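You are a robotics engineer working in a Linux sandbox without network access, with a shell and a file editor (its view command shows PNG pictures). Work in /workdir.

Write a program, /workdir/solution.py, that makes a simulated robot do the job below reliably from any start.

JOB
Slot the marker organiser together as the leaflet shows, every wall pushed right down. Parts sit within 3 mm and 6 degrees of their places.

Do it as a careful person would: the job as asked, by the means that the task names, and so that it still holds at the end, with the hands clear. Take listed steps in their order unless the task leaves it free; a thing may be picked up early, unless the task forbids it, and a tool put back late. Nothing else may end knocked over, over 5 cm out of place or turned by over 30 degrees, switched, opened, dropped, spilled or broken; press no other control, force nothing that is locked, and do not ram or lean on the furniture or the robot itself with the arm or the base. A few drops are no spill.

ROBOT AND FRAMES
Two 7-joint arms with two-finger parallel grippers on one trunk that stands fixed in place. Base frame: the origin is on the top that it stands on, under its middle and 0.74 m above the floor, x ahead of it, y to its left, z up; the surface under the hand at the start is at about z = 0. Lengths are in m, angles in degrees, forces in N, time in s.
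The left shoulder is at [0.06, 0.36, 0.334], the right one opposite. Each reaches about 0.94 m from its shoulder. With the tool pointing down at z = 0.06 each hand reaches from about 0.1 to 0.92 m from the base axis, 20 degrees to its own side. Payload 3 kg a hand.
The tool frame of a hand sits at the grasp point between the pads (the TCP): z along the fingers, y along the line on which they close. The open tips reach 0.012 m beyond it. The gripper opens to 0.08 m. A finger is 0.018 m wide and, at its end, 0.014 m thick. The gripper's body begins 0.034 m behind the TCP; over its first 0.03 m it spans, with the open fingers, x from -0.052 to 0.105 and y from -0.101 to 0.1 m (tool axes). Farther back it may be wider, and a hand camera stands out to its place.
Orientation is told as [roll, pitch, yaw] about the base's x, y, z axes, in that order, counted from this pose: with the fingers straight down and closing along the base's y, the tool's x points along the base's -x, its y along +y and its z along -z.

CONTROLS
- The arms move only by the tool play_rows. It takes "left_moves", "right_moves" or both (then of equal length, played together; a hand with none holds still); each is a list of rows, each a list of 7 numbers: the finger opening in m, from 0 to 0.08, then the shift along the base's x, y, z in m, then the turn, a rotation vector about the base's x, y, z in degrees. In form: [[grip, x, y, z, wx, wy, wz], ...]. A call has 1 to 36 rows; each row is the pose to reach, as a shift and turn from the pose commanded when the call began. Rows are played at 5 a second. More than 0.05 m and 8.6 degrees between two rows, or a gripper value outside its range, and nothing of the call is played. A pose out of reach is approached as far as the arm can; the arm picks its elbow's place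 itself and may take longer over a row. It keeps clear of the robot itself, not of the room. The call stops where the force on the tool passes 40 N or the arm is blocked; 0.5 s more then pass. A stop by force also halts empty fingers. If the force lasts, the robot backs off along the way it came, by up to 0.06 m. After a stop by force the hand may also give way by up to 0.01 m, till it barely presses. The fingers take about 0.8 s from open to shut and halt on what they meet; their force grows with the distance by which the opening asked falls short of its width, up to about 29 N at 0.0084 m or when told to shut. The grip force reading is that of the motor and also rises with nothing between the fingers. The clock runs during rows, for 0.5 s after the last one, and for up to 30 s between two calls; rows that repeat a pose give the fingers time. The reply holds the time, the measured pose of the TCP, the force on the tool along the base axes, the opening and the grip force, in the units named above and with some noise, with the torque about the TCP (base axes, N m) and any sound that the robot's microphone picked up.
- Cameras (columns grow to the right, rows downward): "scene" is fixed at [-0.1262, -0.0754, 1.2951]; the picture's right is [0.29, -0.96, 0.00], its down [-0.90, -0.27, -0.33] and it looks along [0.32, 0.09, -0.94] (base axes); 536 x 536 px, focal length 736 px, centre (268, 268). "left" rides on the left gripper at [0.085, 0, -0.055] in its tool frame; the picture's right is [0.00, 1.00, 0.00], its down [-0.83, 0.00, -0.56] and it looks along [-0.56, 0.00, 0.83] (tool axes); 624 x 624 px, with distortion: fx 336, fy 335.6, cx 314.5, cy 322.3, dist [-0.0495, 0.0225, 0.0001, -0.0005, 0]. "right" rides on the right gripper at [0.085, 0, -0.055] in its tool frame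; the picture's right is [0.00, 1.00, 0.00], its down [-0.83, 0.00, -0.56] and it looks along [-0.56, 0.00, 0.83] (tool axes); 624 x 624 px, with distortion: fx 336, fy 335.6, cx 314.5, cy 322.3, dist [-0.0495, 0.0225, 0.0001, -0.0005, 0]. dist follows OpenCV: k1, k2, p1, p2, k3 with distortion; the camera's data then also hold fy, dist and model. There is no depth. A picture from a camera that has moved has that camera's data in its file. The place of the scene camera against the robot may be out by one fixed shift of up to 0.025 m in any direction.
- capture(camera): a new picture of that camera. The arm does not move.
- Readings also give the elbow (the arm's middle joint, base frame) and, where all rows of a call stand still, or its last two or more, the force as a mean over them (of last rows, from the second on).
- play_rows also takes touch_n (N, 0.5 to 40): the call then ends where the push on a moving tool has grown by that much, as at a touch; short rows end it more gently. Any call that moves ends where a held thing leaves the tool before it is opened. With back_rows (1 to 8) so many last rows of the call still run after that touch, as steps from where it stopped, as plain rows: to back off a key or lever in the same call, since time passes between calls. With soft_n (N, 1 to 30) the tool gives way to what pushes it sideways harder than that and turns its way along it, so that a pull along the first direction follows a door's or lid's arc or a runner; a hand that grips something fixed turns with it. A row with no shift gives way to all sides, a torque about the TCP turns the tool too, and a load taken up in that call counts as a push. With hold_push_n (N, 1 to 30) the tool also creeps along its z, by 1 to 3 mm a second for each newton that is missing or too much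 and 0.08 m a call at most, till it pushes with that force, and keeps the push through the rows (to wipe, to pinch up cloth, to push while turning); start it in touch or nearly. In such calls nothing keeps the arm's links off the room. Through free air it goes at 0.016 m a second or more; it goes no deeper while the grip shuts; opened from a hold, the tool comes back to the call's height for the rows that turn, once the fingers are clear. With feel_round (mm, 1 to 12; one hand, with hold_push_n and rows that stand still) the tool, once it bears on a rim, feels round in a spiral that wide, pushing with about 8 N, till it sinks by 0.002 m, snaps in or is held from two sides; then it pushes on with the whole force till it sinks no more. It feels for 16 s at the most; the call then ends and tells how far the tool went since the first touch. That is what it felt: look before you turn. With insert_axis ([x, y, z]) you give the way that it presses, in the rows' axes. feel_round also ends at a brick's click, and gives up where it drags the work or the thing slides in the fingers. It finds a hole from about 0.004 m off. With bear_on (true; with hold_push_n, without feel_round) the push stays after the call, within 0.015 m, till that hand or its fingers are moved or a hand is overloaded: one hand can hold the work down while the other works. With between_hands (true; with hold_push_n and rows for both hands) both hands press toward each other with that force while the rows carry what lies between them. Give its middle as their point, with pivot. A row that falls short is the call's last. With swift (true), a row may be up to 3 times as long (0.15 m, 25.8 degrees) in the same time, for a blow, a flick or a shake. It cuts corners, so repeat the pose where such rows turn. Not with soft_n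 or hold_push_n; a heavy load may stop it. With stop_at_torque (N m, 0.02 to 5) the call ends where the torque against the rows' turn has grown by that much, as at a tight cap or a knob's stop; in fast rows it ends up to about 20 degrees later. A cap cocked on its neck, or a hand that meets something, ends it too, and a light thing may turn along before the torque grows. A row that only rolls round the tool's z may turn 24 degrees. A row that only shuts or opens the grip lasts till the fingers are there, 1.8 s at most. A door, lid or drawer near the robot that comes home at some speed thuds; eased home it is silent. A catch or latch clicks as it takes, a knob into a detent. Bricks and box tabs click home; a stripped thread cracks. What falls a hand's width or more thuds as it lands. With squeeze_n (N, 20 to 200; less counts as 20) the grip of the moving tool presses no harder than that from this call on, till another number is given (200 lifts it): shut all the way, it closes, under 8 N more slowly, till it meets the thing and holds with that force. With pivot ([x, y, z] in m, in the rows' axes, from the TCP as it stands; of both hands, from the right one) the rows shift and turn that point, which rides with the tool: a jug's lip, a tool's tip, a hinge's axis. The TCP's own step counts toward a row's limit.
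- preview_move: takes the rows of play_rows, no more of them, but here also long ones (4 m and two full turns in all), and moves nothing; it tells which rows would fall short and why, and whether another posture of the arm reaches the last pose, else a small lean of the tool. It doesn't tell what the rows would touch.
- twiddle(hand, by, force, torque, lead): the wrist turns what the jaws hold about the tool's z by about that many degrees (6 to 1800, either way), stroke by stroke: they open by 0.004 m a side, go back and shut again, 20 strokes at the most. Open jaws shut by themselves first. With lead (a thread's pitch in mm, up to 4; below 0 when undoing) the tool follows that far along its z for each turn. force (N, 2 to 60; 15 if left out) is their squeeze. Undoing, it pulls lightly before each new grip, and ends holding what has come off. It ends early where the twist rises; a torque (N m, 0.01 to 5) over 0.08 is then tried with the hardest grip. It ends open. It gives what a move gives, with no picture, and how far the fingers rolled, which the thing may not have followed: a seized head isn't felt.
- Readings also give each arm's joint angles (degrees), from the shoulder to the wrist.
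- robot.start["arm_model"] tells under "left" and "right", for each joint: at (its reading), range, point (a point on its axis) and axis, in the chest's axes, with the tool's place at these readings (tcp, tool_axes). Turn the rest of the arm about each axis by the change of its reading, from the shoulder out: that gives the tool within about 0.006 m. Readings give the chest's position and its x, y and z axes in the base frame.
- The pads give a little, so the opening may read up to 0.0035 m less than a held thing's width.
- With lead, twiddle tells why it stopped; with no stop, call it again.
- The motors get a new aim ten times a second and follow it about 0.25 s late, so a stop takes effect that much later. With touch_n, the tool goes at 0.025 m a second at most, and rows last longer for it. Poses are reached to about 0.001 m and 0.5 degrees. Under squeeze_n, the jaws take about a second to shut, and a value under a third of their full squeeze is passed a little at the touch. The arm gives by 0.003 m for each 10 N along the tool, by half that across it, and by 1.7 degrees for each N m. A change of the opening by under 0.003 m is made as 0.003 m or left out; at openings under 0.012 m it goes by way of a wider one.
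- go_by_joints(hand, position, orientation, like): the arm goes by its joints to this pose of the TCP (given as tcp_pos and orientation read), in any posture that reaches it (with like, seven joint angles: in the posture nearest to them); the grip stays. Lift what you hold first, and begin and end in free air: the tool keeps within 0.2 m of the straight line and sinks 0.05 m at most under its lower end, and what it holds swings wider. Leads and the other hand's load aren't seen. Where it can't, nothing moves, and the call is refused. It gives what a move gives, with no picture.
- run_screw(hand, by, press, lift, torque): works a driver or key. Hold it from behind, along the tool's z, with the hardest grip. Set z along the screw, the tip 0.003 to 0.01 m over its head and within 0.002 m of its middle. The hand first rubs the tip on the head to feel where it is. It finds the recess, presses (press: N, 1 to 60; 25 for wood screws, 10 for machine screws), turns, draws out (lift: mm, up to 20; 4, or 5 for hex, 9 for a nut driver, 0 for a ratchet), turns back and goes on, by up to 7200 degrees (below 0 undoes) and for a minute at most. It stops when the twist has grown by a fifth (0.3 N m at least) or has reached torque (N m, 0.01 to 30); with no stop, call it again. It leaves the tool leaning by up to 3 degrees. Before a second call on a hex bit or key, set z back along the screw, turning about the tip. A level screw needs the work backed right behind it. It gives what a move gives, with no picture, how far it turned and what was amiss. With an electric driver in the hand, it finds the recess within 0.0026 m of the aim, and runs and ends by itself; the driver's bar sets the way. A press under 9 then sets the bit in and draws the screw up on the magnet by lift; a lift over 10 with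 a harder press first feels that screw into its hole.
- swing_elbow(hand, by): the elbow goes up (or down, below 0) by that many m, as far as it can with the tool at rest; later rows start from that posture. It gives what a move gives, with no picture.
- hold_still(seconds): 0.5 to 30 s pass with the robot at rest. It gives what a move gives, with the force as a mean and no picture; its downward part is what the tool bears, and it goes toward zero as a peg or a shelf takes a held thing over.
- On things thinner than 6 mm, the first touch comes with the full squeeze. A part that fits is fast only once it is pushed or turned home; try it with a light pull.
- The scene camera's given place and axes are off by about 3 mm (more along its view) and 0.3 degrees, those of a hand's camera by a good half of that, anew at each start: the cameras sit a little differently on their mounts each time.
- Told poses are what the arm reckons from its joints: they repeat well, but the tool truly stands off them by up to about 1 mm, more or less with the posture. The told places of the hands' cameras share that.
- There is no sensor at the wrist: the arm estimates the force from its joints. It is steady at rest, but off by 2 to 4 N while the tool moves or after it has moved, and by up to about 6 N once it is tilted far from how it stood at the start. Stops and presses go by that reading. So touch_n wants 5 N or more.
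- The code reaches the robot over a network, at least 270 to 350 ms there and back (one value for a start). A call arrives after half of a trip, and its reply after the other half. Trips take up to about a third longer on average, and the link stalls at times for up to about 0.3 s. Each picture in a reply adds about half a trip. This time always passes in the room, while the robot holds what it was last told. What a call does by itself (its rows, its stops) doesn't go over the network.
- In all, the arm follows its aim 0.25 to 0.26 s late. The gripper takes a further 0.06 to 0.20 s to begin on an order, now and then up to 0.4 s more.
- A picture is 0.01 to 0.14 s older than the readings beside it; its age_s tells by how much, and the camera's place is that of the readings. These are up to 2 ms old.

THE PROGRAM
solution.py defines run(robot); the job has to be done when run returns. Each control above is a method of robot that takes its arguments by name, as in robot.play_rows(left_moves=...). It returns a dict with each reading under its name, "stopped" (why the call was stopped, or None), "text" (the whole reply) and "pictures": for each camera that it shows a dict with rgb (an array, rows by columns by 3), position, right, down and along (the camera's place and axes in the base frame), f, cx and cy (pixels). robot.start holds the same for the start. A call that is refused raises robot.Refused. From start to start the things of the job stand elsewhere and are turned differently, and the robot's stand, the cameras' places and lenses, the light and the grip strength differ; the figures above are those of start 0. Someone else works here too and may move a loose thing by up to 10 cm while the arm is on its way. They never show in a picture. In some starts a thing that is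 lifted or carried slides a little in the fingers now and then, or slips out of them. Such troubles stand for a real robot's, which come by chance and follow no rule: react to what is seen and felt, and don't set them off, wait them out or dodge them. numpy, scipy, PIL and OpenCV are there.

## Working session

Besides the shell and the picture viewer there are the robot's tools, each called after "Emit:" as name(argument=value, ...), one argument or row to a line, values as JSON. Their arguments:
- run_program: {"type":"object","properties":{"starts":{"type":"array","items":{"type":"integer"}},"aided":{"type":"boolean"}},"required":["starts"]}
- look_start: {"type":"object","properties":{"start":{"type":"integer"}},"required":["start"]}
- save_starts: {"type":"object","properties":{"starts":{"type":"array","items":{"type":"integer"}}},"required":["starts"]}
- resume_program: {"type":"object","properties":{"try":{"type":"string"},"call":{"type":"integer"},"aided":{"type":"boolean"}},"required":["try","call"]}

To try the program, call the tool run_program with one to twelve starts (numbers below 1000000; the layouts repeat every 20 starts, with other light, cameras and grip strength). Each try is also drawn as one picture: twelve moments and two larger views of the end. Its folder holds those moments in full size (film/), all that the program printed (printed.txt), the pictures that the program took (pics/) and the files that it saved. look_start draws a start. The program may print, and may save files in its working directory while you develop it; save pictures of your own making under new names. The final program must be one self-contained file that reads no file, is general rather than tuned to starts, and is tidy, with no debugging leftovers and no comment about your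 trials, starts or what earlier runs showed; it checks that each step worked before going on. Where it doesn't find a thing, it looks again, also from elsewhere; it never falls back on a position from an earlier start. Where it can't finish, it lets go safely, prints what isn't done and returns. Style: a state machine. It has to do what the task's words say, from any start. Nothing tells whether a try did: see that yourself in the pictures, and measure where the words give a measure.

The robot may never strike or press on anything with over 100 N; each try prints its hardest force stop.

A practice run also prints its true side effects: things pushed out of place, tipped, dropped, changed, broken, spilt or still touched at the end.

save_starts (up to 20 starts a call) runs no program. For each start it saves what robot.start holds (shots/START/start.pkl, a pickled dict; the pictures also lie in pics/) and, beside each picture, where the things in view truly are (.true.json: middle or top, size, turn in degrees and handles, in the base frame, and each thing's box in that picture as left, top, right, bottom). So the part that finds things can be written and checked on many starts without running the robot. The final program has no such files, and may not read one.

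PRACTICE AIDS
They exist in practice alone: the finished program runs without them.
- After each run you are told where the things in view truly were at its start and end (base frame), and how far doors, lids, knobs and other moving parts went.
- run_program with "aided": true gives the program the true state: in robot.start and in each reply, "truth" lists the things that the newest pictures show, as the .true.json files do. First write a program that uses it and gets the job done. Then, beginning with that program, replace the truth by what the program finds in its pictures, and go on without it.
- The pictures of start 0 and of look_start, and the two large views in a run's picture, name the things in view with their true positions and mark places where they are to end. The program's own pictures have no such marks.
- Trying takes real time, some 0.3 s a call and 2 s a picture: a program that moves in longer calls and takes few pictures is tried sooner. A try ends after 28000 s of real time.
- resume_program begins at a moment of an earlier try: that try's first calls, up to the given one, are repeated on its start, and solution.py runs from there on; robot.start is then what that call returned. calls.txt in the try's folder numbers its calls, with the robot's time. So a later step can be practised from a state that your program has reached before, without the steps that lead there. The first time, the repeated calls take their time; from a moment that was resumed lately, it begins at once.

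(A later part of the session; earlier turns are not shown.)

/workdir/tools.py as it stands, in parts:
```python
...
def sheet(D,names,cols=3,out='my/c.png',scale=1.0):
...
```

Emit:
run_program(
  starts=[0,1,2,3,7,9],
  aided=true,
)

```text
start 0: the program ran to its end; ended at 46 s after 34 calls; force stops 0; side effects: none; picture: runs/012_start0/film.png
truly, at the start (base frame, m): yellow long wall middle [0.311, 0.272, 0.034], turned -90.0 degrees; orange long wall middle [0.187, 0.272, 0.041], turned -90.0 degrees; red long wall middle [0.373, 0.272, 0.048], turned -90.0 degrees; blue long wall middle [0.249, 0.272, 0.055], turned -90.0 degrees; sloping cross wall middle [0.265, -0.088, 0.052], turned 0.0 degrees; sloping cross wall middle [0.265, -0.128, 0.052], turned -180.0 degrees; sloping cross wall middle [0.265, -0.168, 0.052], turned 0.0 degrees; sloping cross wall middle [0.265, -0.208, 0.052], turned 0.0 degrees; sloping cross wall middle [0.265, -0.248, 0.052], turned -180.0 degrees; organiser leaflet middle [0.587, 0.034, 0.133], turned -90.0 degrees
truly, at the end (base frame, m): yellow long wall middle [0.311, 0.272, 0.034], turned -90.0 degrees; orange long wall middle [0.187, 0.272, 0.041], turned -90.0 degrees; red long wall middle [0.415, 0.291, 0.019], turned -89.0 degrees; blue long wall middle [0.326, 0.051, 0.067], turned -90.0 degrees; sloping cross wall middle [0.265, -0.088, 0.052], turned 0.0 degrees; sloping cross wall middle [0.265, -0.128, 0.052], turned 180.0 degrees; sloping cross wall middle [0.265, -0.168, 0.052], turned 0.0 degrees; sloping cross wall middle [0.265, -0.208, 0.052], turned 0.0 degrees; sloping cross wall middle [0.265, -0.248, 0.052], turned 180.0 degrees; organiser work board middle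 [0.305, 0.05, 0.012], turned -90.0 degrees; grooved organiser base middle [0.265, 0.05, 0.019], turned -90.0 degrees; organiser leaflet middle [0.587, 0.034, 0.133], turned -90.0 degrees
blue r 0 [-0 0 -35 t0 w4.0] [1 0 -35 t0 w4.0] [0 0 -35 t0 w4.0] True [np.float64(0.3)] [0.021, 0.112]
red LOST at lift ['[0 -0 -27 t0 w4.0]', '[19 -42 -160 t102 w0.0]']  {'name': 'red long wall', 'centre': [0.415, 0.291, 0.019], 'size': [0.17, 0.004, 0.077], 'yaw': -89.0, 'tilt': 102, 'foot_top_z': [0.009, 0.029]}
fallen {'name': 'red long wall', 'centre': [0.415, 0.291, 0.019], 'size': [0.17, 0.004, 0.077], 'yaw': -89.0, 'tilt': 102, 'foot_top_z': [0.009, 0.029]}

start 1: the program ran to its end; ended at 121 s after 86 calls; force stops 7, the hardest at 55 N; side effects: none; picture: runs/012_start1/film.png
truly, at the start (base frame, m): yellow long wall middle [0.311, 0.172, 0.034], turned -90.0 degrees; orange long wall middle [0.187, 0.172, 0.041], turned -90.0 degrees; red long wall middle [0.373, 0.172, 0.048], turned -90.0 degrees; blue long wall middle [0.249, 0.172, 0.055], turned -90.0 degrees; sloping cross wall middle [0.265, -0.188, 0.052], turned 0.0 degrees; sloping cross wall middle [0.265, -0.228, 0.052], turned -180.0 degrees; sloping cross wall middle [0.265, -0.268, 0.052], turned 0.0 degrees; sloping cross wall middle [0.265, -0.308, 0.052], turned 0.0 degrees; sloping cross wall middle [0.265, -0.348, 0.052], turned -180.0 degrees; organiser leaflet middle [0.584, -0.016, 0.133], turned -91.0 degrees; organiser work board middle [0.305, -0.05, 0.012], turned -90.0 degrees; grooved organiser base middle [0.265, -0.05, 0.019], turned -90.0 degrees
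truly, at the end (base frame, m): yellow long wall middle [0.205, -0.052, 0.049], turned -89.0 degrees; orange long wall middle [0.245, -0.051, 0.053], turned -89.0 degrees; red long wall middle [0.285, -0.05, 0.06], turned -89.0 degrees; blue long wall middle [0.325, -0.05, 0.067], turned -89.0 degrees; sloping cross wall middle [0.265, -0.308, 0.052], turned 0.0 degrees; sloping cross wall middle [0.265, -0.348, 0.052], turned -180.0 degrees; grooved organiser base middle [0.265, -0.051, 0.019], turned -89.0 degrees; organiser work board middle [0.305, -0.05, 0.012], turned -90.0 degrees; organiser leaflet middle [0.584, -0.016, 0.133], turned -91.0 degrees
blue r 0 [1 -0 -35 t0 w4.0] [1 -0 -35 t0 w4.0] [1 -0 -35 t0 w4.0] True [np.float64(-0.7)] [0.021, 0.112]
red r 0 [0 0 -29 t0 w4.0] [0 -0 -29 t0 w4.0] [0 -1 -29 t0 w4.0] True [np.float64(0.3)] [0.021, 0.098]
orange r 0 [0 -0 -27 t0 w3.6] [0 0 -28 t0 w3.6] [0 0 -28 t0 w3.6] True [np.float64(-0.2)] [0.021, 0.084]
r STOP 100.5 [0.2054, -0.0515, 0.0681] e [0. 0. 0.] [0.3, -0.4, 90.3] F [-0.5, -4.5, 4.8] w 0.0037 stopped in row 12 (right hand): the force on the tool passed its limit at 55 N (the readings are from after the stop); the commanded pose is now the measured one 
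r STOP 103.3 [0.2057, -0.0524, 0.068] e [0. 0. 0.] [0.5, -0.6, 90.5] F [-1.4, -3.5, 5.2] w 0.0037 stopped in row 4 (right hand): the force on the tool passed its limit at 49 N (the readings are from after the stop); the commanded pose is now the measured one 
r STOP 106.0 [0.2059, -0.0525, 0.068] e [0. 0. 0.] [0.8, -0.8, 90.6] F [-2.0, -1.7, 4.5] w 0.0037 stopped in row 4 (right hand): the force on the tool passed its limit at 43 N (the readings are from after the stop); the commanded pose is now the measured one 
r STOP 108.7 [0.2057, -0.0521, 0.0677] e [0. 0. 0.] [0.8, -0.8, 90.6] F [-0.6, 1.6, -1.3] w 0.0037 stopped in row 4 (right hand): the force on the tool passed its limit at 44 N (the readings are from after the stop); the commanded pose is now the measured one 
yellow r 0 [1 -1 -20 t0 w3.6] [1 -1 -20 t0 w3.6] [1 -1 -21 t0 w3.6] False [np.float64(2.1), np.float64(2.1), np.float64(2.0), np.float64(2.0), np.float64(1.6)] [0.021, 0.077]
   pressed 0.0855 [0.022, 0.076]

start 2: the program ran to its end; ended at 223 s after 146 calls; force stops 1, the hardest at 40 N; side effects: none; picture: runs/012_start2/film.png
truly, at the start (base frame, m): yellow long wall middle [0.361, 0.222, 0.034], turned -90.0 degrees; orange long wall middle [0.237, 0.222, 0.041], turned -90.0 degrees; red long wall middle [0.423, 0.222, 0.048], turned -90.0 degrees; blue long wall middle [0.299, 0.222, 0.055], turned -90.0 degrees; sloping cross wall middle [0.315, -0.138, 0.052], turned 0.0 degrees; sloping cross wall middle [0.315, -0.178, 0.052], turned -180.0 degrees; sloping cross wall middle [0.315, -0.218, 0.052], turned 0.0 degrees; sloping cross wall middle [0.315, -0.258, 0.052], turned 0.0 degrees; sloping cross wall middle [0.315, -0.298, 0.052], turned -180.0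 degrees; organiser leaflet middle [0.636, -0.092, 0.133], turned -93.0 degrees; organiser work board middle [0.355, 0.0, 0.012], turned -90.0 degrees; grooved organiser base middle [0.315, 0.0, 0.019], turned -90.0 degrees
truly, at the end (base frame, m): yellow long wall middle [0.247, 0.0, 0.046], turned -89.0 degrees; orange long wall middle [0.287, 0.0, 0.052], turned -90.0 degrees; red long wall middle [0.328, 0.0, 0.06], turned -90.0 degrees; blue long wall middle [0.37, 0.0, 0.066], turned -90.0 degrees; sloping cross wall middle [0.311, 0.0, 0.08], turned 0.0 degrees; sloping cross wall middle [0.313, 0.036, 0.093], turned 0.0 degrees; sloping cross wall middle [0.309, -0.238, 0.06], turned 0.0 degrees; sloping cross wall middle [0.315, -0.26, 0.052], turned 0.0 degrees; sloping cross wall middle [0.315, -0.298, 0.052], turned -180.0 degrees; grooved organiser base middle [0.306, 0.0, 0.019], turned -90.0 degrees; organiser work board middle [0.355, 0.0, 0.012], turned -90.0 degrees; organiser leaflet middle [0.636, -0.092, 0.133], turned -93.0 degrees
blue r 0 [-0 0 -35 t0 w4.0] [0 0 -35 t0 w4.0] [-0 0 -36 t0 w4.0] True [np.float64(-0.2)] [0.021, 0.112]
red r 0 [0 -0 -28 t0 w4.0] [1 -0 -28 t0 w4.0] [1 0 -28 t0 w4.0] True [np.float64(-0.2)] [0.021, 0.098]
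orange r 0 [0 0 -27 t0 w3.6] [0 -1 -27 t0 w3.6] [0 0 -27 t0 w3.6] True [np.float64(-1.1)] [0.021, 0.084]
yellow r 0 [0 0 -20 t0 w3.6] [0 1 -20 t0 w3.6] [-0 0 -20 t0 w3.6] True [np.float64(-0.3)] [0.021, 0.07]
c0 [0 -0 -11 t0 w4.0] [-1 -0 -10 t0 w4.0] [0 -0 -10 t0 w4.0] True [np.float64(18.0), np.float64(5.7), np.float64(-5.8)] [0.03, 0.118]
c1 [0 0 -13 t0 w4.0] [-1 0 -12 t0 w4.0] [-2 -0 -13 t0 w4.0] True [np.float64(32.0), np.float64(18.8), np.float64(17.8), np.float64(7.9), np.float64(0.2)] [0.049, 0.136]
  MOVED c2 grooved organiser base [0.313, 0.0, 0.019] -90.0 [0.306, 0.0, 0.019] -90.0
l STOP 210.6 [0.3142, -0.2184, 0.1276] e [0. 0. 0.] [-0.1, 0.5, 0.1] F [1.0, 0.0, -0.5] w 0.0 stopped in row 4 (left hand): the held thing left the tool; the commanded pose is now the measured one 
c2 LOST at lift ['[1 0 -11 t0 w4.0]', '[-1 0 -76 t0 w0.0]'] {'name': 'sloping cross wall', 'centre': [0.313, -0.218, 0.052], 'size': [0.15, 0.004, 0.087], 'yaw': 0.0, 'tilt': 0, 'foot_top_z': [0.009, 0.096]}
  MOVED c2 [ 0.315 -0.218  0.052] [0.313, -0.218, 0.052] 0.0
l STOP 219.8 [0.3128, -0.2174, 0.1417] e [0. 0. 0.] [0.1, 0.0, 0.1] F [-0.4, 0.3, 0.3] w 0.0 stopped in row 5 (left hand): the held thing left the tool; the commanded pose is now the measured one 
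c2 LOST at lift ['[-0 0 -11 t0 w4.0]', '[-4 -21 -82 t28 w0.0]'] {'name': 'sloping cross wall', 'centre': [0.309, -0.238, 0.06], 'size': [0.15, 0.004, 0.087], 'yaw': 0.0, 'tilt': 28, 'foot_top_z': [0.021, 0.099]}
  MOVED c2 [ 0.313 -0.218  0.052] [0.309, -0.238, 0.06] 0.0
fallen {'name': 'sloping cross wall', 'centre': [0.309, -0.238, 0.06], 'size': [0.15, 0.004, 0.087], 'yaw': 0.0, 'tilt': 28, 'foot_top_z': [0.021, 0.099]}

start 3: the program ran to its end; ended at 185 s after 114 calls; force stops 0; side effects: none; picture: runs/012_start3/film.png
truly, at the start (base frame, m): yellow long wall middle [0.361, 0.172, 0.034], turned -90.0 degrees; orange long wall middle [0.237, 0.172, 0.041], turned -90.0 degrees; red long wall middle [0.423, 0.172, 0.048], turned -90.0 degrees; blue long wall middle [0.299, 0.172, 0.055], turned -90.0 degrees; sloping cross wall middle [0.315, -0.188, 0.052], turned 0.0 degrees; sloping cross wall middle [0.315, -0.228, 0.052], turned -180.0 degrees; sloping cross wall middle [0.315, -0.268, 0.052], turned 0.0 degrees; sloping cross wall middle [0.315, -0.308, 0.052], turned 0.0 degrees; sloping cross wall middle [0.315, -0.348, 0.052], turned -180.0 degrees; organiser leaflet middle [0.629, 0.069, 0.133], turned -91.0 degrees; organiser work board middle [0.355, -0.05, 0.012], turned -90.0 degrees; grooved organiser base middle [0.315, -0.05, 0.019], turned -90.0 degrees
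truly, at the end (base frame, m): yellow long wall middle [0.261, -0.052, 0.046], turned -90.0 degrees; orange long wall middle [0.3, -0.052, 0.053], turned -90.0 degrees; red long wall middle [0.34, -0.052, 0.06], turned -90.0 degrees; blue long wall middle [0.378, -0.052, 0.066], turned -90.0 degrees; sloping cross wall middle [0.316, -0.052, 0.082], turned 0.0 degrees; sloping cross wall middle [0.315, -0.228, 0.052], turned -180.0 degrees; sloping cross wall middle [0.315, -0.268, 0.052], turned 0.0 degrees; sloping cross wall middle [0.315, -0.308, 0.052], turned 0.0 degrees; sloping cross wall middle [0.315, -0.348, 0.052], turned -180.0 degrees; grooved organiser base middle [0.323, -0.052, 0.019], turned -90.0 degrees; organiser work board middle [0.355, -0.05, 0.012], turned -90.0 degrees; organiser leaflet middle [0.629, 0.069, 0.133], turned -91.0 degrees
blue r 0 [0 0 -35 t0 w4.0] [1 0 -36 t0 w4.0] [1 -0 -35 t0 w4.0] True [np.float64(-0.2)] [0.021, 0.112]
red r 0 [-1 0 -28 t0 w4.0] [-0 1 -28 t0 w4.0] [-1 -0 -28 t0 w4.0] True [np.float64(-0.4)] [0.021, 0.098]
orange r 0 [-0 -0 -27 t0 w3.6] [0 -0 -28 t0 w3.6] [-0 -0 -27 t0 w3.6] True [np.float64(0.2)] [0.021, 0.084]
yellow r 0 [0 -0 -20 t0 w3.6] [1 1 -20 t0 w3.6] [1 0 -20 t0 w3.6] True [np.float64(-0.2)] [0.021, 0.07]
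c0 [0 0 -10 t0 w4.0] [0 0 -9 t0 w4.0] [0 1 -11 t0 w4.0] False [np.float64(58.4), np.float64(56.5), np.float64(15.3), np.float64(13.5), np.float64(11.9), np.float64(9.0), np.float64(8.5), np.float64(8.3), np.float64(7.5), np.float64(6.6)] [0.029, 0.135]

start 7: the program ran to its end; ended at 53 s after 31 calls; force stops 0; side effects: none; picture: runs/012_start7/film.png
truly, at the start (base frame, m): yellow long wall middle [0.361, 0.322, 0.034], turned -90.0 degrees; orange long wall middle [0.237, 0.322, 0.041], turned -90.0 degrees; red long wall middle [0.423, 0.322, 0.048], turned -90.0 degrees; blue long wall middle [0.299, 0.322, 0.055], turned -90.0 degrees; sloping cross wall middle [0.315, -0.038, 0.052], turned 0.0 degrees; sloping cross wall middle [0.315, -0.078, 0.052], turned -180.0 degrees; sloping cross wall middle [0.315, -0.118, 0.052], turned 0.0 degrees; sloping cross wall middle [0.315, -0.158, 0.052], turned 0.0 degrees; sloping cross wall middle [0.315, -0.198, 0.052], turned -180.0 degrees; organiser leaflet middle [0.637, 0.121, 0.133], turned -88.0 degrees; organiser work board middle [0.355, 0.1, 0.012], turned -90.0 degrees; grooved organiser base middle [0.315, 0.1, 0.019], turned -90.0 degrees
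truly, at the end (base frame, m): yellow long wall middle [0.361, 0.322, 0.034], turned -90.0 degrees; orange long wall middle [0.237, 0.322, 0.041], turned -90.0 degrees; red long wall middle [0.423, 0.322, 0.048], turned -90.0 degrees; blue long wall middle [0.376, 0.102, 0.07], turned -90.0 degrees; sloping cross wall middle [0.315, -0.038, 0.052], turned 0.0 degrees; sloping cross wall middle [0.315, -0.078, 0.052], turned 180.0 degrees; sloping cross wall middle [0.315, -0.118, 0.052], turned 0.0 degrees; sloping cross wall middle [0.315, -0.158, 0.052], turned 0.0 degrees; sloping cross wall middle [0.315, -0.198, 0.052], turned 180.0 degrees; grooved organiser base middle [0.315, 0.103, 0.019], turned -90.0 degrees; organiser work board middle [0.355, 0.1, 0.012], turned -90.0 degrees; organiser leaflet middle [0.637, 0.121, 0.133], turned -88.0 degrees
blue r 0 [1 0 -35 t0 w4.0] [1 1 -37 t0 w4.0] [1 -1 -35 t0 w4.0] True [np.float64(4.7), np.float64(1.2), np.float64(0.2)] [0.021, 0.119]
   pressed 0.128 [0.021, 0.119]

start 9: the program ran to its end; ended at 303 s after 182 calls; force stops 3, the hardest at 42 N; side effects: none; picture: runs/012_start9/film.png
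truly, at the start (base frame, m): yellow long wall middle [0.361, 0.172, 0.034], turned -90.0 degrees; orange long wall middle [0.237, 0.172, 0.041], turned -90.0 degrees; red long wall middle [0.423, 0.172, 0.048], turned -90.0 degrees; blue long wall middle [0.299, 0.172, 0.055], turned -90.0 degrees; sloping cross wall middle [0.315, -0.188, 0.052], turned 0.0 degrees; sloping cross wall middle [0.315, -0.228, 0.052], turned -180.0 degrees; sloping cross wall middle [0.315, -0.268, 0.052], turned 0.0 degrees; sloping cross wall middle [0.315, -0.308, 0.052], turned 0.0 degrees; sloping cross wall middle [0.315, -0.348, 0.052], turned -180.0 degrees; organiser leaflet middle [0.627, -0.059, 0.133], turned -90.0 degrees; organiser work board middle [0.355, -0.05, 0.012], turned -90.0 degrees; grooved organiser base middle [0.315, -0.05, 0.019], turned -90.0 degrees
truly, at the end (base frame, m): yellow long wall middle [0.251, -0.042, 0.047], turned -77.0 degrees; orange long wall middle [0.297, -0.032, 0.052], turned -77.0 degrees; red long wall middle [0.338, -0.023, 0.059], turned -77.0 degrees; blue long wall middle [0.379, -0.014, 0.066], turned -77.0 degrees; sloping cross wall middle [0.325, -0.026, 0.093], turned 12.0 degrees; sloping cross wall middle [0.321, 0.01, 0.092], turned 12.0 degrees; sloping cross wall middle [0.333, -0.061, 0.089], turned 13.0 degrees; sloping cross wall middle [0.256, 0.147, 0.024], turned -149.0 degrees; sloping cross wall middle [0.315, -0.348, 0.052], turned -180.0 degrees; grooved organiser base middle [0.313, -0.028, 0.019], turned -77.0 degrees; organiser work board middle [0.355, -0.05, 0.012], turned -90.0 degrees; organiser leaflet middle [0.627, -0.059, 0.133], turned -90.0 degrees
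blue r 0 [0 0 -35 t0 w4.1] [0 0 -36 t0 w4.1] [1 0 -36 t0 w4.1] True [np.float64(0.0)] [0.021, 0.112]
red r 0 [0 -0 -28 t0 w4.1] [1 1 -29 t0 w4.1] [1 0 -29 t0 w4.1] True [np.float64(-0.3)] [0.021, 0.098]
orange r 0 [1 -0 -28 t0 w3.8] [1 0 -28 t0 w3.8] [0 1 -28 t0 w3.8] True [np.float64(0.4)] [0.021, 0.084]
yellow r 0 [0 -0 -20 t0 w3.8] [1 0 -20 t0 w3.8] [-0 -0 -20 t0 w3.8] True [np.float64(-0.6)] [0.021, 0.07]
c0 [-0 0 -11 t0 w4.1] [0 1 -11 t0 w4.1] [0 1 -10 t0 w4.1] True [np.float64(28.0), np.float64(17.2), np.float64(15.2), np.float64(-0.9)] [0.049, 0.136]
  MOVED c1 grooved organiser base [0.315, -0.05, 0.019] -90.0 [0.31, -0.05, 0.019] -90.0
c1 [-0 -0 -12 t0 w4.1] [-0 -0 -11 t0 w4.1] [1 0 -10 t0 w4.1] True [np.float64(19.0), np.float64(10.4), np.float64(4.4), np.float64(2.9), np.float64(-2.5)] [0.046, 0.138]
c2 [-0 0 -11 t0 w4.1] [0 1 -10 t0 w4.1] [-1 0 -9 t0 w4.1] True [np.float64(16.5), np.float64(14.8), np.float64(12.8), np.float64(11.1), np.float64(10.2), np.float64(0.9)] [0.032, 0.143]
  MOVED c3 grooved organiser base [0.309, -0.049, 0.019] -89.0 [0.301, -0.049, 0.019] -89.0
c3 [1 1 -11 t1 w4.1] [1 -0 -12 t0 w4.1] [3 1 -11 t8 w4.1] False [np.float64(64.7), np.float64(63.6), np.float64(62.4), np.float64(62.1), np.float64(61.3)] [0.029, 0.155]
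```

```bash
cd /workdir; ls; ls runs | tail -30; cat lib1.py; cat tools.py
```

```text
aided1.py
aided2.py
lib0.py
lib1.py
my
pics
runs
shots
solution.py
start0
tools.py
002_start1
003_start6
004_start4
005_start4
006_start4
007_start4
008_start4
009_start13
010_start0
011_start5
012_start0
012_start1
012_start2
012_start3
012_start7
012_start9
import numpy as np, cv2, pickle, json
from scipy.spatial.transform import Rotation as Rot
def rpy(r,p,y): return Rot.from_euler('xyz',[r,p,y],degrees=True)
def wrap(a): return (a+180)%360-180
class Arm:
    def __init__(s, robot, side):
        s.r=robot; s.side=side; s.last=robot.start if side+'_tcp_pos' in robot.start else robot.hold_still(seconds=0.5)
        s.a=np.zeros(3); s.sync(); s.grip=min(0.08,s.last[side+'_gripper_width'])
        s.sh=np.array([0.06,0.36 if side=='left' else -0.36])
    @property
    def at(s): return np.array(s.last[s.side+'_tcp_pos'],float)
    def sync(s):
        s.p=s.at; a=np.array(s.last[s.side+'_orientation']); s.a=s.a+wrap(a-s.a)
    def play(s,poses,grip=None,tag=None,quiet=False,**kw):
        if grip is not None: s.grip=grip
        out=None
        for i in range(0,len(poses),36):
            R=rpy(*s.a); rows=[]
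            for p,a in poses[i:i+36]:
                rows.append([s.grip,*(np.array(p)-s.p),*(rpy(*a)*R.inv()).as_rotvec(degrees=True)])
            s.last=s.r.play_rows(**{s.side+'_moves':[list(map(float,r)) for r in rows]},**kw)
            s.p,s.a=np.array(p,float),np.array(a,float)
            if s.last['stopped'] or np.linalg.norm(s.at-s.p)>0.02: s.sync(); tag=tag or 'STOP'; break
        if tag and not quiet: s.say(tag)
        return s.last
    def go(s,p,a=None,step=0.04,astep=8.0,hold=0,**kw):
        a=s.a if a is None else np.array(a,float); p=np.array(p,float)
        n=max(1,int(np.ceil(max(np.linalg.norm(p-s.p)/step,np.linalg.norm(a-s.a)/astep))))
        poses=[(s.p+(p-s.p)*k/n,s.a+(a-s.a)*k/n) for k in range(1,n+1)]
        return s.play(poses+[poses[-1]]*hold,**kw)
    def say(s,tag=''):
        l=s.last; k=s.side
        e=(s.at-s.p)*1000
        print(k[0],tag,l['clock'],l[k+'_tcp_pos'],'e',np.round(e,1),l[k+'_orientation'],'F',l[k+'_force'],'w',l[k+'_gripper_width'],(l['stopped'] or '')[:17] if 'changed by' in (l['stopped'] or '') else (l['stopped'] or ''),l.get('sound',''))
    def snap(s,name=None,cam=None):
        r=s.r.capture(camera=cam or s.side)
        pic=r['pictures'][cam or s.side]
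        if name: pickle.dump({'pic':pic,'truth':r.get('truth'),'reply':{k:v for k,v in s.last.items() if k!='pictures'}},open(name+'.pkl','wb'))
        return r.get('truth')
def find(T,name,near=None):
    c=[t for t in T if name in t['name']]
    if near is not None: c.sort(key=lambda t:np.linalg.norm(np.array(t['centre'][:2])-near[:2]))
    return c[0] if c else None
def show(T,name,near,tag=''):
    t=find(T,name,near); b=find(T,'base')
    print('    TRUE',tag,t and (t['centre'],t['yaw'],t['tilt'],t['foot_top_z']),b and (b['centre'],b['yaw']))
import pickle,numpy as np,cv2
def load(p): return pickle.load(open(p,'rb'))
def proj(pic,P):
    P=np.asarray(P,float); d=P-pic['position']
    x=d@pic['right']; y=d@pic['down']; z=d@pic['along']
    x=x/z; y=y/z
    k=pic.get('dist')
    if k is not None:
        r2=x*x+y*y; q=1+k[0]*r2+k[1]*r2*r2+k[4]*r2**3
        x,y=x*q+2*k[2]*x*y+k[3]*(r2+2*x*x), y*q+k[2]*(r2+2*y*y)+2*k[3]*x*y
    return np.stack([pic['f']*x+pic['cx'],pic.get('fy',pic['f'])*y+pic['cy']],-1)
def rect(pic,o,u,v,ur,vr,s=5,grid=10):
    a=np.arange(ur[0]*s,ur[1]*s)/s/1000; b=np.arange(vr[1]*s,vr[0]*s,-1)/s/1000
    P=np.array(o)+a[None,:,None]*np.array(u)+b[:,None,None]*np.array(v)
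    uv=proj(pic,P).astype(np.float32)
    im=cv2.remap(pic['rgb'][:,:,::-1],uv[...,0],uv[...,1],cv2.INTER_CUBIC)
    if grid:
        for g in range(int(np.ceil(ur[0]/grid))*grid,ur[1],grid):
            c=int((g-ur[0])*s); cv2.line(im,(c,0),(c,10),(255,255,255),1); cv2.putText(im,str(g),(c-10,22),0,0.35,(255,255,255),1)
            for h in range(int(np.ceil(vr[0]/grid))*grid,vr[1],grid): cv2.circle(im,(c,int((vr[1]-h)*s)),1,(255,255,255),-1)
        for g in range(int(np.ceil(vr[0]/grid))*grid,vr[1],grid):
            c=int((vr[1]-g)*s); cv2.putText(im,str(g),(0,c+3),0,0.35,(255,255,255),1)
    return im
def sheet(D,names,cols=3,out='my/c.png',scale=1.0):
    ims=[]
    for n in names:
        im=np.rot90(load(f'{D}/{n}.pkl')['pic']['rgb'][:,:,::-1],2).copy()
        if scale!=1: im=cv2.resize(im,None,fx=scale,fy=scale,interpolation=cv2.INTER_AREA)
        cv2.putText(im,n,(5,18),0,0.6,(0,0,255),2); ims.append(im)
    while len(ims)%cols: ims.append(ims[0]*0)
    cv2.imwrite(out,np.vstack([np.hstack(ims[i:i+cols]) for i in range(0,len(ims),cols)]))
```

```bash
cd /workdir; cat aided2.py; cat shots/0/pics/*scene*.true.json | head -c 5000
```

```text
def sink(A,goal,lat):
    goal=np.array(goal); lat=np.array(lat,float); along=np.array([lat[1],-lat[0],0]); jam=0; lastz=9; hist=[]
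    for k in range(14):
        A.go([goal[0],goal[1],goal[2]-0.010],step=0.004,touch_n=20,quiet=True)
        z=A.at[2]; hist.append(round((z-goal[2])*1000,1))
        if z<goal[2]+0.0012: return True,hist
        jam=jam+1 if lastz-z<0.002 else 0
        lastz=z
        if jam>3: return False,hist
        amp=0.002+0.001*jam
        c=np.array([goal[0],goal[1],z-0.004])
        offs=[(0,0),(.5,0),(1,0),(1,.5),(0,1),(-1,.5),(-1,0),(-1,-.5),(0,-1),(1,-.5),(1,0),(0,0),(-1,0),(0,0),(0,0)]
        A.play([(c+lat*amp*o+along*amp*q,A.a) for o,q in offs])
    return False,hist
def inhand(A,T,name):
    t=find(T,name,A.at)
    if not t: return 'unseen'
    d=rpy(0,0,A.a[2]).inv().apply(np.array(t['centre'])-A.at)*1000
    return f"[{d[0]:.0f} {d[1]:.0f} {d[2]:.0f} t{t['tilt']} w{A.last[A.side+'_gripper_width']*1000:.1f}]"
def watch(T,S,tag):
    for t in T:
        if 'wall' in t['name']: continue
        o=S.get(t['name'])
        if o and (np.linalg.norm(np.array(o['centre'])-t['centre'])>0.003 or abs(o['yaw']-t['yaw'])>1): print('  MOVED',tag,t['name'],o['centre'],o['yaw'],t['centre'],t['yaw'])
        S[t['name']]=t
def run(robot):
    L=Arm(robot,'left'); R=Arm(robot,'right'); S={}; watch(robot.start['truth'],S,'')
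    park={'left':[0.45,0.42,0.62],'right':[0.45,-0.42,0.62]}
    L.go([L.p[0],L.p[1],0.38]); L.go(park['left'],[0,0,0])
    R.go([R.p[0],R.p[1],0.36]); R.go([0.42,-0.19,0.36],[0,0,0])
    R.go([0.36,0.05,0.33],[0,25,0]); T=R.snap('top'); watch(T,S,'top')
    state={'active':R}
    def use(A):
        O=state['active']
        if O is not A:
            O.go([O.p[0],O.p[1],0.25]); O.go([0.38,0.3*np.sign(O.sh[1]),0.36],[0,0,0]); O.go(park[O.side],[0,0,0]); A.go([0.38,0.25*np.sign(A.sh[1]),0.33]); 
            state['active']=A
    def base(A):
        T=A.snap(); watch(T,S,'carry'); b=S['grooved organiser base']; return np.array(b['centre']),wrap(b['yaw']+90)
    for name,h,gx,dep in (('blue',.091,.06,.010),('red',.077,.02,.010),('orange',.063,-.02,.004),('yellow',.049,-.06,.004)):
      for attempt in range(3):
        w=np.array(find(T,name)['centre'])
        A=R if np.linalg.norm(w[:2]-R.sh)<0.78 else L
        use(A); yaw=90 if A is R else -90
        zg=0.009+h-dep; off=0
        for off in (0,-0.018,-0.054,None):
            if off is None or A is L or np.hypot(max(0,w[0]-0.1-0.06),max(0,0.36-w[1]-off-0.032))>0.095: break
        if off is None: print('skip',name); break
        A.go([w[0],w[1]+off,0.17],[0,0,yaw],grip=0.022); T2=A.snap(name+'_rack'); watch(T2,S,name)
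        t=find(T2,name)
        if t is None or t['tilt']>10: print('fallen',t); return
        if np.linalg.norm(w-t['centre'])>0.002: print('  MOVED',name,w,t['centre'],t['yaw'])
        w=np.array(t['centre'])
        A.go([w[0],w[1]+off,0.13]); A.go([w[0],w[1]+off,zg],step=0.02)
        A.go(A.p,grip=0.0); log=[inhand(A,A.snap(name+'_shut'),name)]
        A.go([w[0],w[1]+off,zg+0.105],step=0.02); log.append(inhand(A,A.snap(name+'_up'),name))
        if A.last[A.side+'_gripper_width']<0.002: print(name,'LOST at lift',log,A.last['text'][:0],find(A.snap(),name)); continue
        A.go([w[0],w[1]-0.2,zg+0.105],step=0.03)
        B,by=base(A); ex=rpy(0,0,by).apply([1,0,0]); ey=rpy(0,0,by).apply([0,1,0])
        g=B+ex*gx+ey*off
        if A.last[A.side+'_gripper_width']<0.002: print(name,'LOST in carry',log,find(A.snap(),name)); return
        A.go([g[0],g[1],zg+0.105],[0,0,yaw+by],step=0.03)
        A.go([g[0],g[1],zg+0.027],step=0.015); T2=A.snap(name+'_hover'); log.append(inhand(A,T2,name))
        if A.last[A.side+'_gripper_width']<0.002: print(name,'LOST in carry',log,find(T2,name)); return
        ok,hist=sink(A,[g[0],g[1],zg+0.012],ex)
        A.go(A.p,grip=0.02)
        A.go([A.p[0],A.p[1],0.17],step=0.02); t=find(A.snap(name+'_done'),name); print(name,A.side[0],off,*log,ok,hist,t['foot_top_z'])
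        if t['foot_top_z'][1]>0.0225+h:
            c=B+ex*gx
            A.go([c[0],c[1],0.021+h+0.03],grip=0.0); A.go([c[0],c[1],0.021+h],step=0.004,touch_n=20,quiet=True); z=A.at[2]
            A.go([c[0],c[1],0.17]); t=find(A.snap(),name); print('   pressed',z,t['foot_top_z'])
            if t['foot_top_z'][1]>0.0225+h: return
        break
    use(L); A=L
    cw=sorted([t for t in T if 'cross' in t['name']],key=lambda t:-t['centre'][1])
    for i,(t,gy) in enumerate(zip(cw,(0,.036,-.036,.072,-.072))):
      for attempt in range(3):
        w=np.array(t['centre']); name=f'c{i}'
        yaw=0 if abs(t['yaw'])<90 else -180
        zg=0.009+0.054
        A.go([w[0],w[1],0.18],[0,0,yaw],grip=0.018); T2=A.snap(name+'_rack'); watch(T2,S,name)
        t=find(T2,'cross',A.p)
        if np.linalg.norm(w-t['centre'])>0.002: print('  MOVED',name,w,t['centre'],t['yaw'])
        w=np.array(t['centre'])
        if t['tilt']>10: print('fallen',t); return
        A.go([w[0],w[1],0.12]); A.go([w[0],w[1],zg],step=0.02)
        A.go(A.p,grip=0.0); log=[inhand(A,A.snap(name+'_shut'),'cross')]
        A.go([w[0],w[1],zg+0.125],step=0.02); log.append(inhand(A,A.snap(name+'_up'),'cross'))
        if A.last[A.side+'_gripper_width']<0.002: print(name,'LOST at lift',log,find(A.snap(),'cross',A.p)); continue
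        A.go([w[0],w[1]+0.138+i*0.04,zg+0.125],[0,0,0],step=0.03)
        B,by=base(A); ey=rpy(0,0,by).apply([0,1,0]); g=B+ey*gy
        if A.last[A.side+'_gripper_width']<0.002: print(name,'LOST in carry',log); return
        A.go([g[0],g[1],zg+0.125],[0,0,by]); A.go([g[0],g[1],zg+0.107],step=0.015); log.append(inhand(A,A.snap(name+'_hover'),'cross'))
        if A.last[A.side+'_gripper_width']<0.002: print(name,'LOST in carry',log); return
        ok,hist=sink(A,[g[0],g[1],zg+0.020],ey); A.snap(name+'_down')
        A.go(A.p,grip=0.014)
        A.go([A.p[0],A.p[1],0.18],step=0.02); t=find(A.snap(name+'_done'),'cross',A.p); print(name,*log,ok,hist,t['foot_top_z'])
        if not ok: return
        break
    A.go([0.25,B[1],0.2]); A.snap('end')
{"time_s": 0.0, "things": [{"name": "yellow long wall", "centre": [0.311, 0.272, 0.034], "size": [0.17, 0.004, 0.049], "yaw": -90.0, "tilt": 0, "foot_top_z": [0.009, 0.058], "box": [108, 204, 199, 241]}, {"name": "orange long wall", "centre": [0.187, 0.272, 0.041], "size": [0.17, 0.004, 0.063], "yaw": -90.0, "tilt": 0, "foot_top_z": [0.009, 0.072], "box": [81, 263, 177, 302]}, {"name": "red long wall", "centre": [0.373, 0.272, 0.048], "size": [0.17, 0.004, 0.077], "yaw": -90.0, "tilt": 0, "foot_top_z": [0.009, 0.086], "box": [117, 168, 210, 211]}, {"name": "blue long wall", "centre": [0.249, 0.272, 0.055], "size": [0.17, 0.004, 0.091], "yaw": -90.0, "tilt": 0, "foot_top_z": [0.009, 0.1], "box": [90, 226, 188, 271]}, {"name": "sloping cross wall", "centre": [0.265, -0.088, 0.052], "size": [0.15, 0.004, 0.087], "yaw": 0.0, "tilt": 0, "foot_top_z": [0.009, 0.096], "box": [324, 249, 353, 343]}, {"name": "sloping cross wall", "centre": [0.265, -0.128, 0.052], "size": [0.15, 0.004, 0.087], "yaw": -180.0, "tilt": 0, "foot_top_z": [0.009,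 0.096], "box": [346, 266, 371, 349]}, {"name": "sloping cross wall", "centre": [0.265, -0.168, 0.052], "size": [0.15, 0.004, 0.087], "yaw": 0.0, "tilt": 0, "foot_top_z": [0.009, 0.096], "box": [368, 262, 398, 356]}, {"name": "sloping cross wall", "centre": [0.265, -0.208, 0.052], "size": [0.15, 0.004, 0.087], "yaw": 0.0, "tilt": 0, "foot_top_z": [0.009, 0.096], "box": [390, 268, 421, 362]}, {"name": "sloping cross wall", "centre": [0.265, -0.248, 0.052], "size": [0.15, 0.004, 0.087], "yaw": -180.0, "tilt": 0, "foot_top_z": [0.009, 0.096], "box": [412, 284, 437, 369]}, {"name": "organiser leaflet", "centre": [0.587, 0.034, 0.133], "size": [0.42, 0.193, 0.265], "yaw": -90.0, "tilt": 0, "foot_top_z": [0.0, 0.265], "box": [201, 0, 448, 207]}]}
```

```bash
cd /workdir; ls runs/012_start3; python3 -c "
from tools import *
sheet('runs/012_start3',['top','blue_rack','blue_shut','blue_hover','c0_rack','c0_hover'],cols=3,scale=0.85)"
```

```text
blue_done.pkl
blue_hover.pkl
blue_rack.pkl
blue_shut.pkl
blue_up.pkl
c0_done.pkl
c0_down.pkl
c0_hover.pkl
c0_rack.pkl
c0_shut.pkl
c0_up.pkl
calls.txt
film
film.png
orange_done.pkl
orange_hover.pkl
orange_rack.pkl
orange_shut.pkl
orange_up.pkl
pics
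printed.txt
red_done.pkl
red_hover.pkl
red_rack.pkl
red_shut.pkl
red_up.pkl
solution.py
top.pkl
yellow_done.pkl
yellow_hover.pkl
yellow_rack.pkl
yellow_shut.pkl
yellow_up.pkl
```

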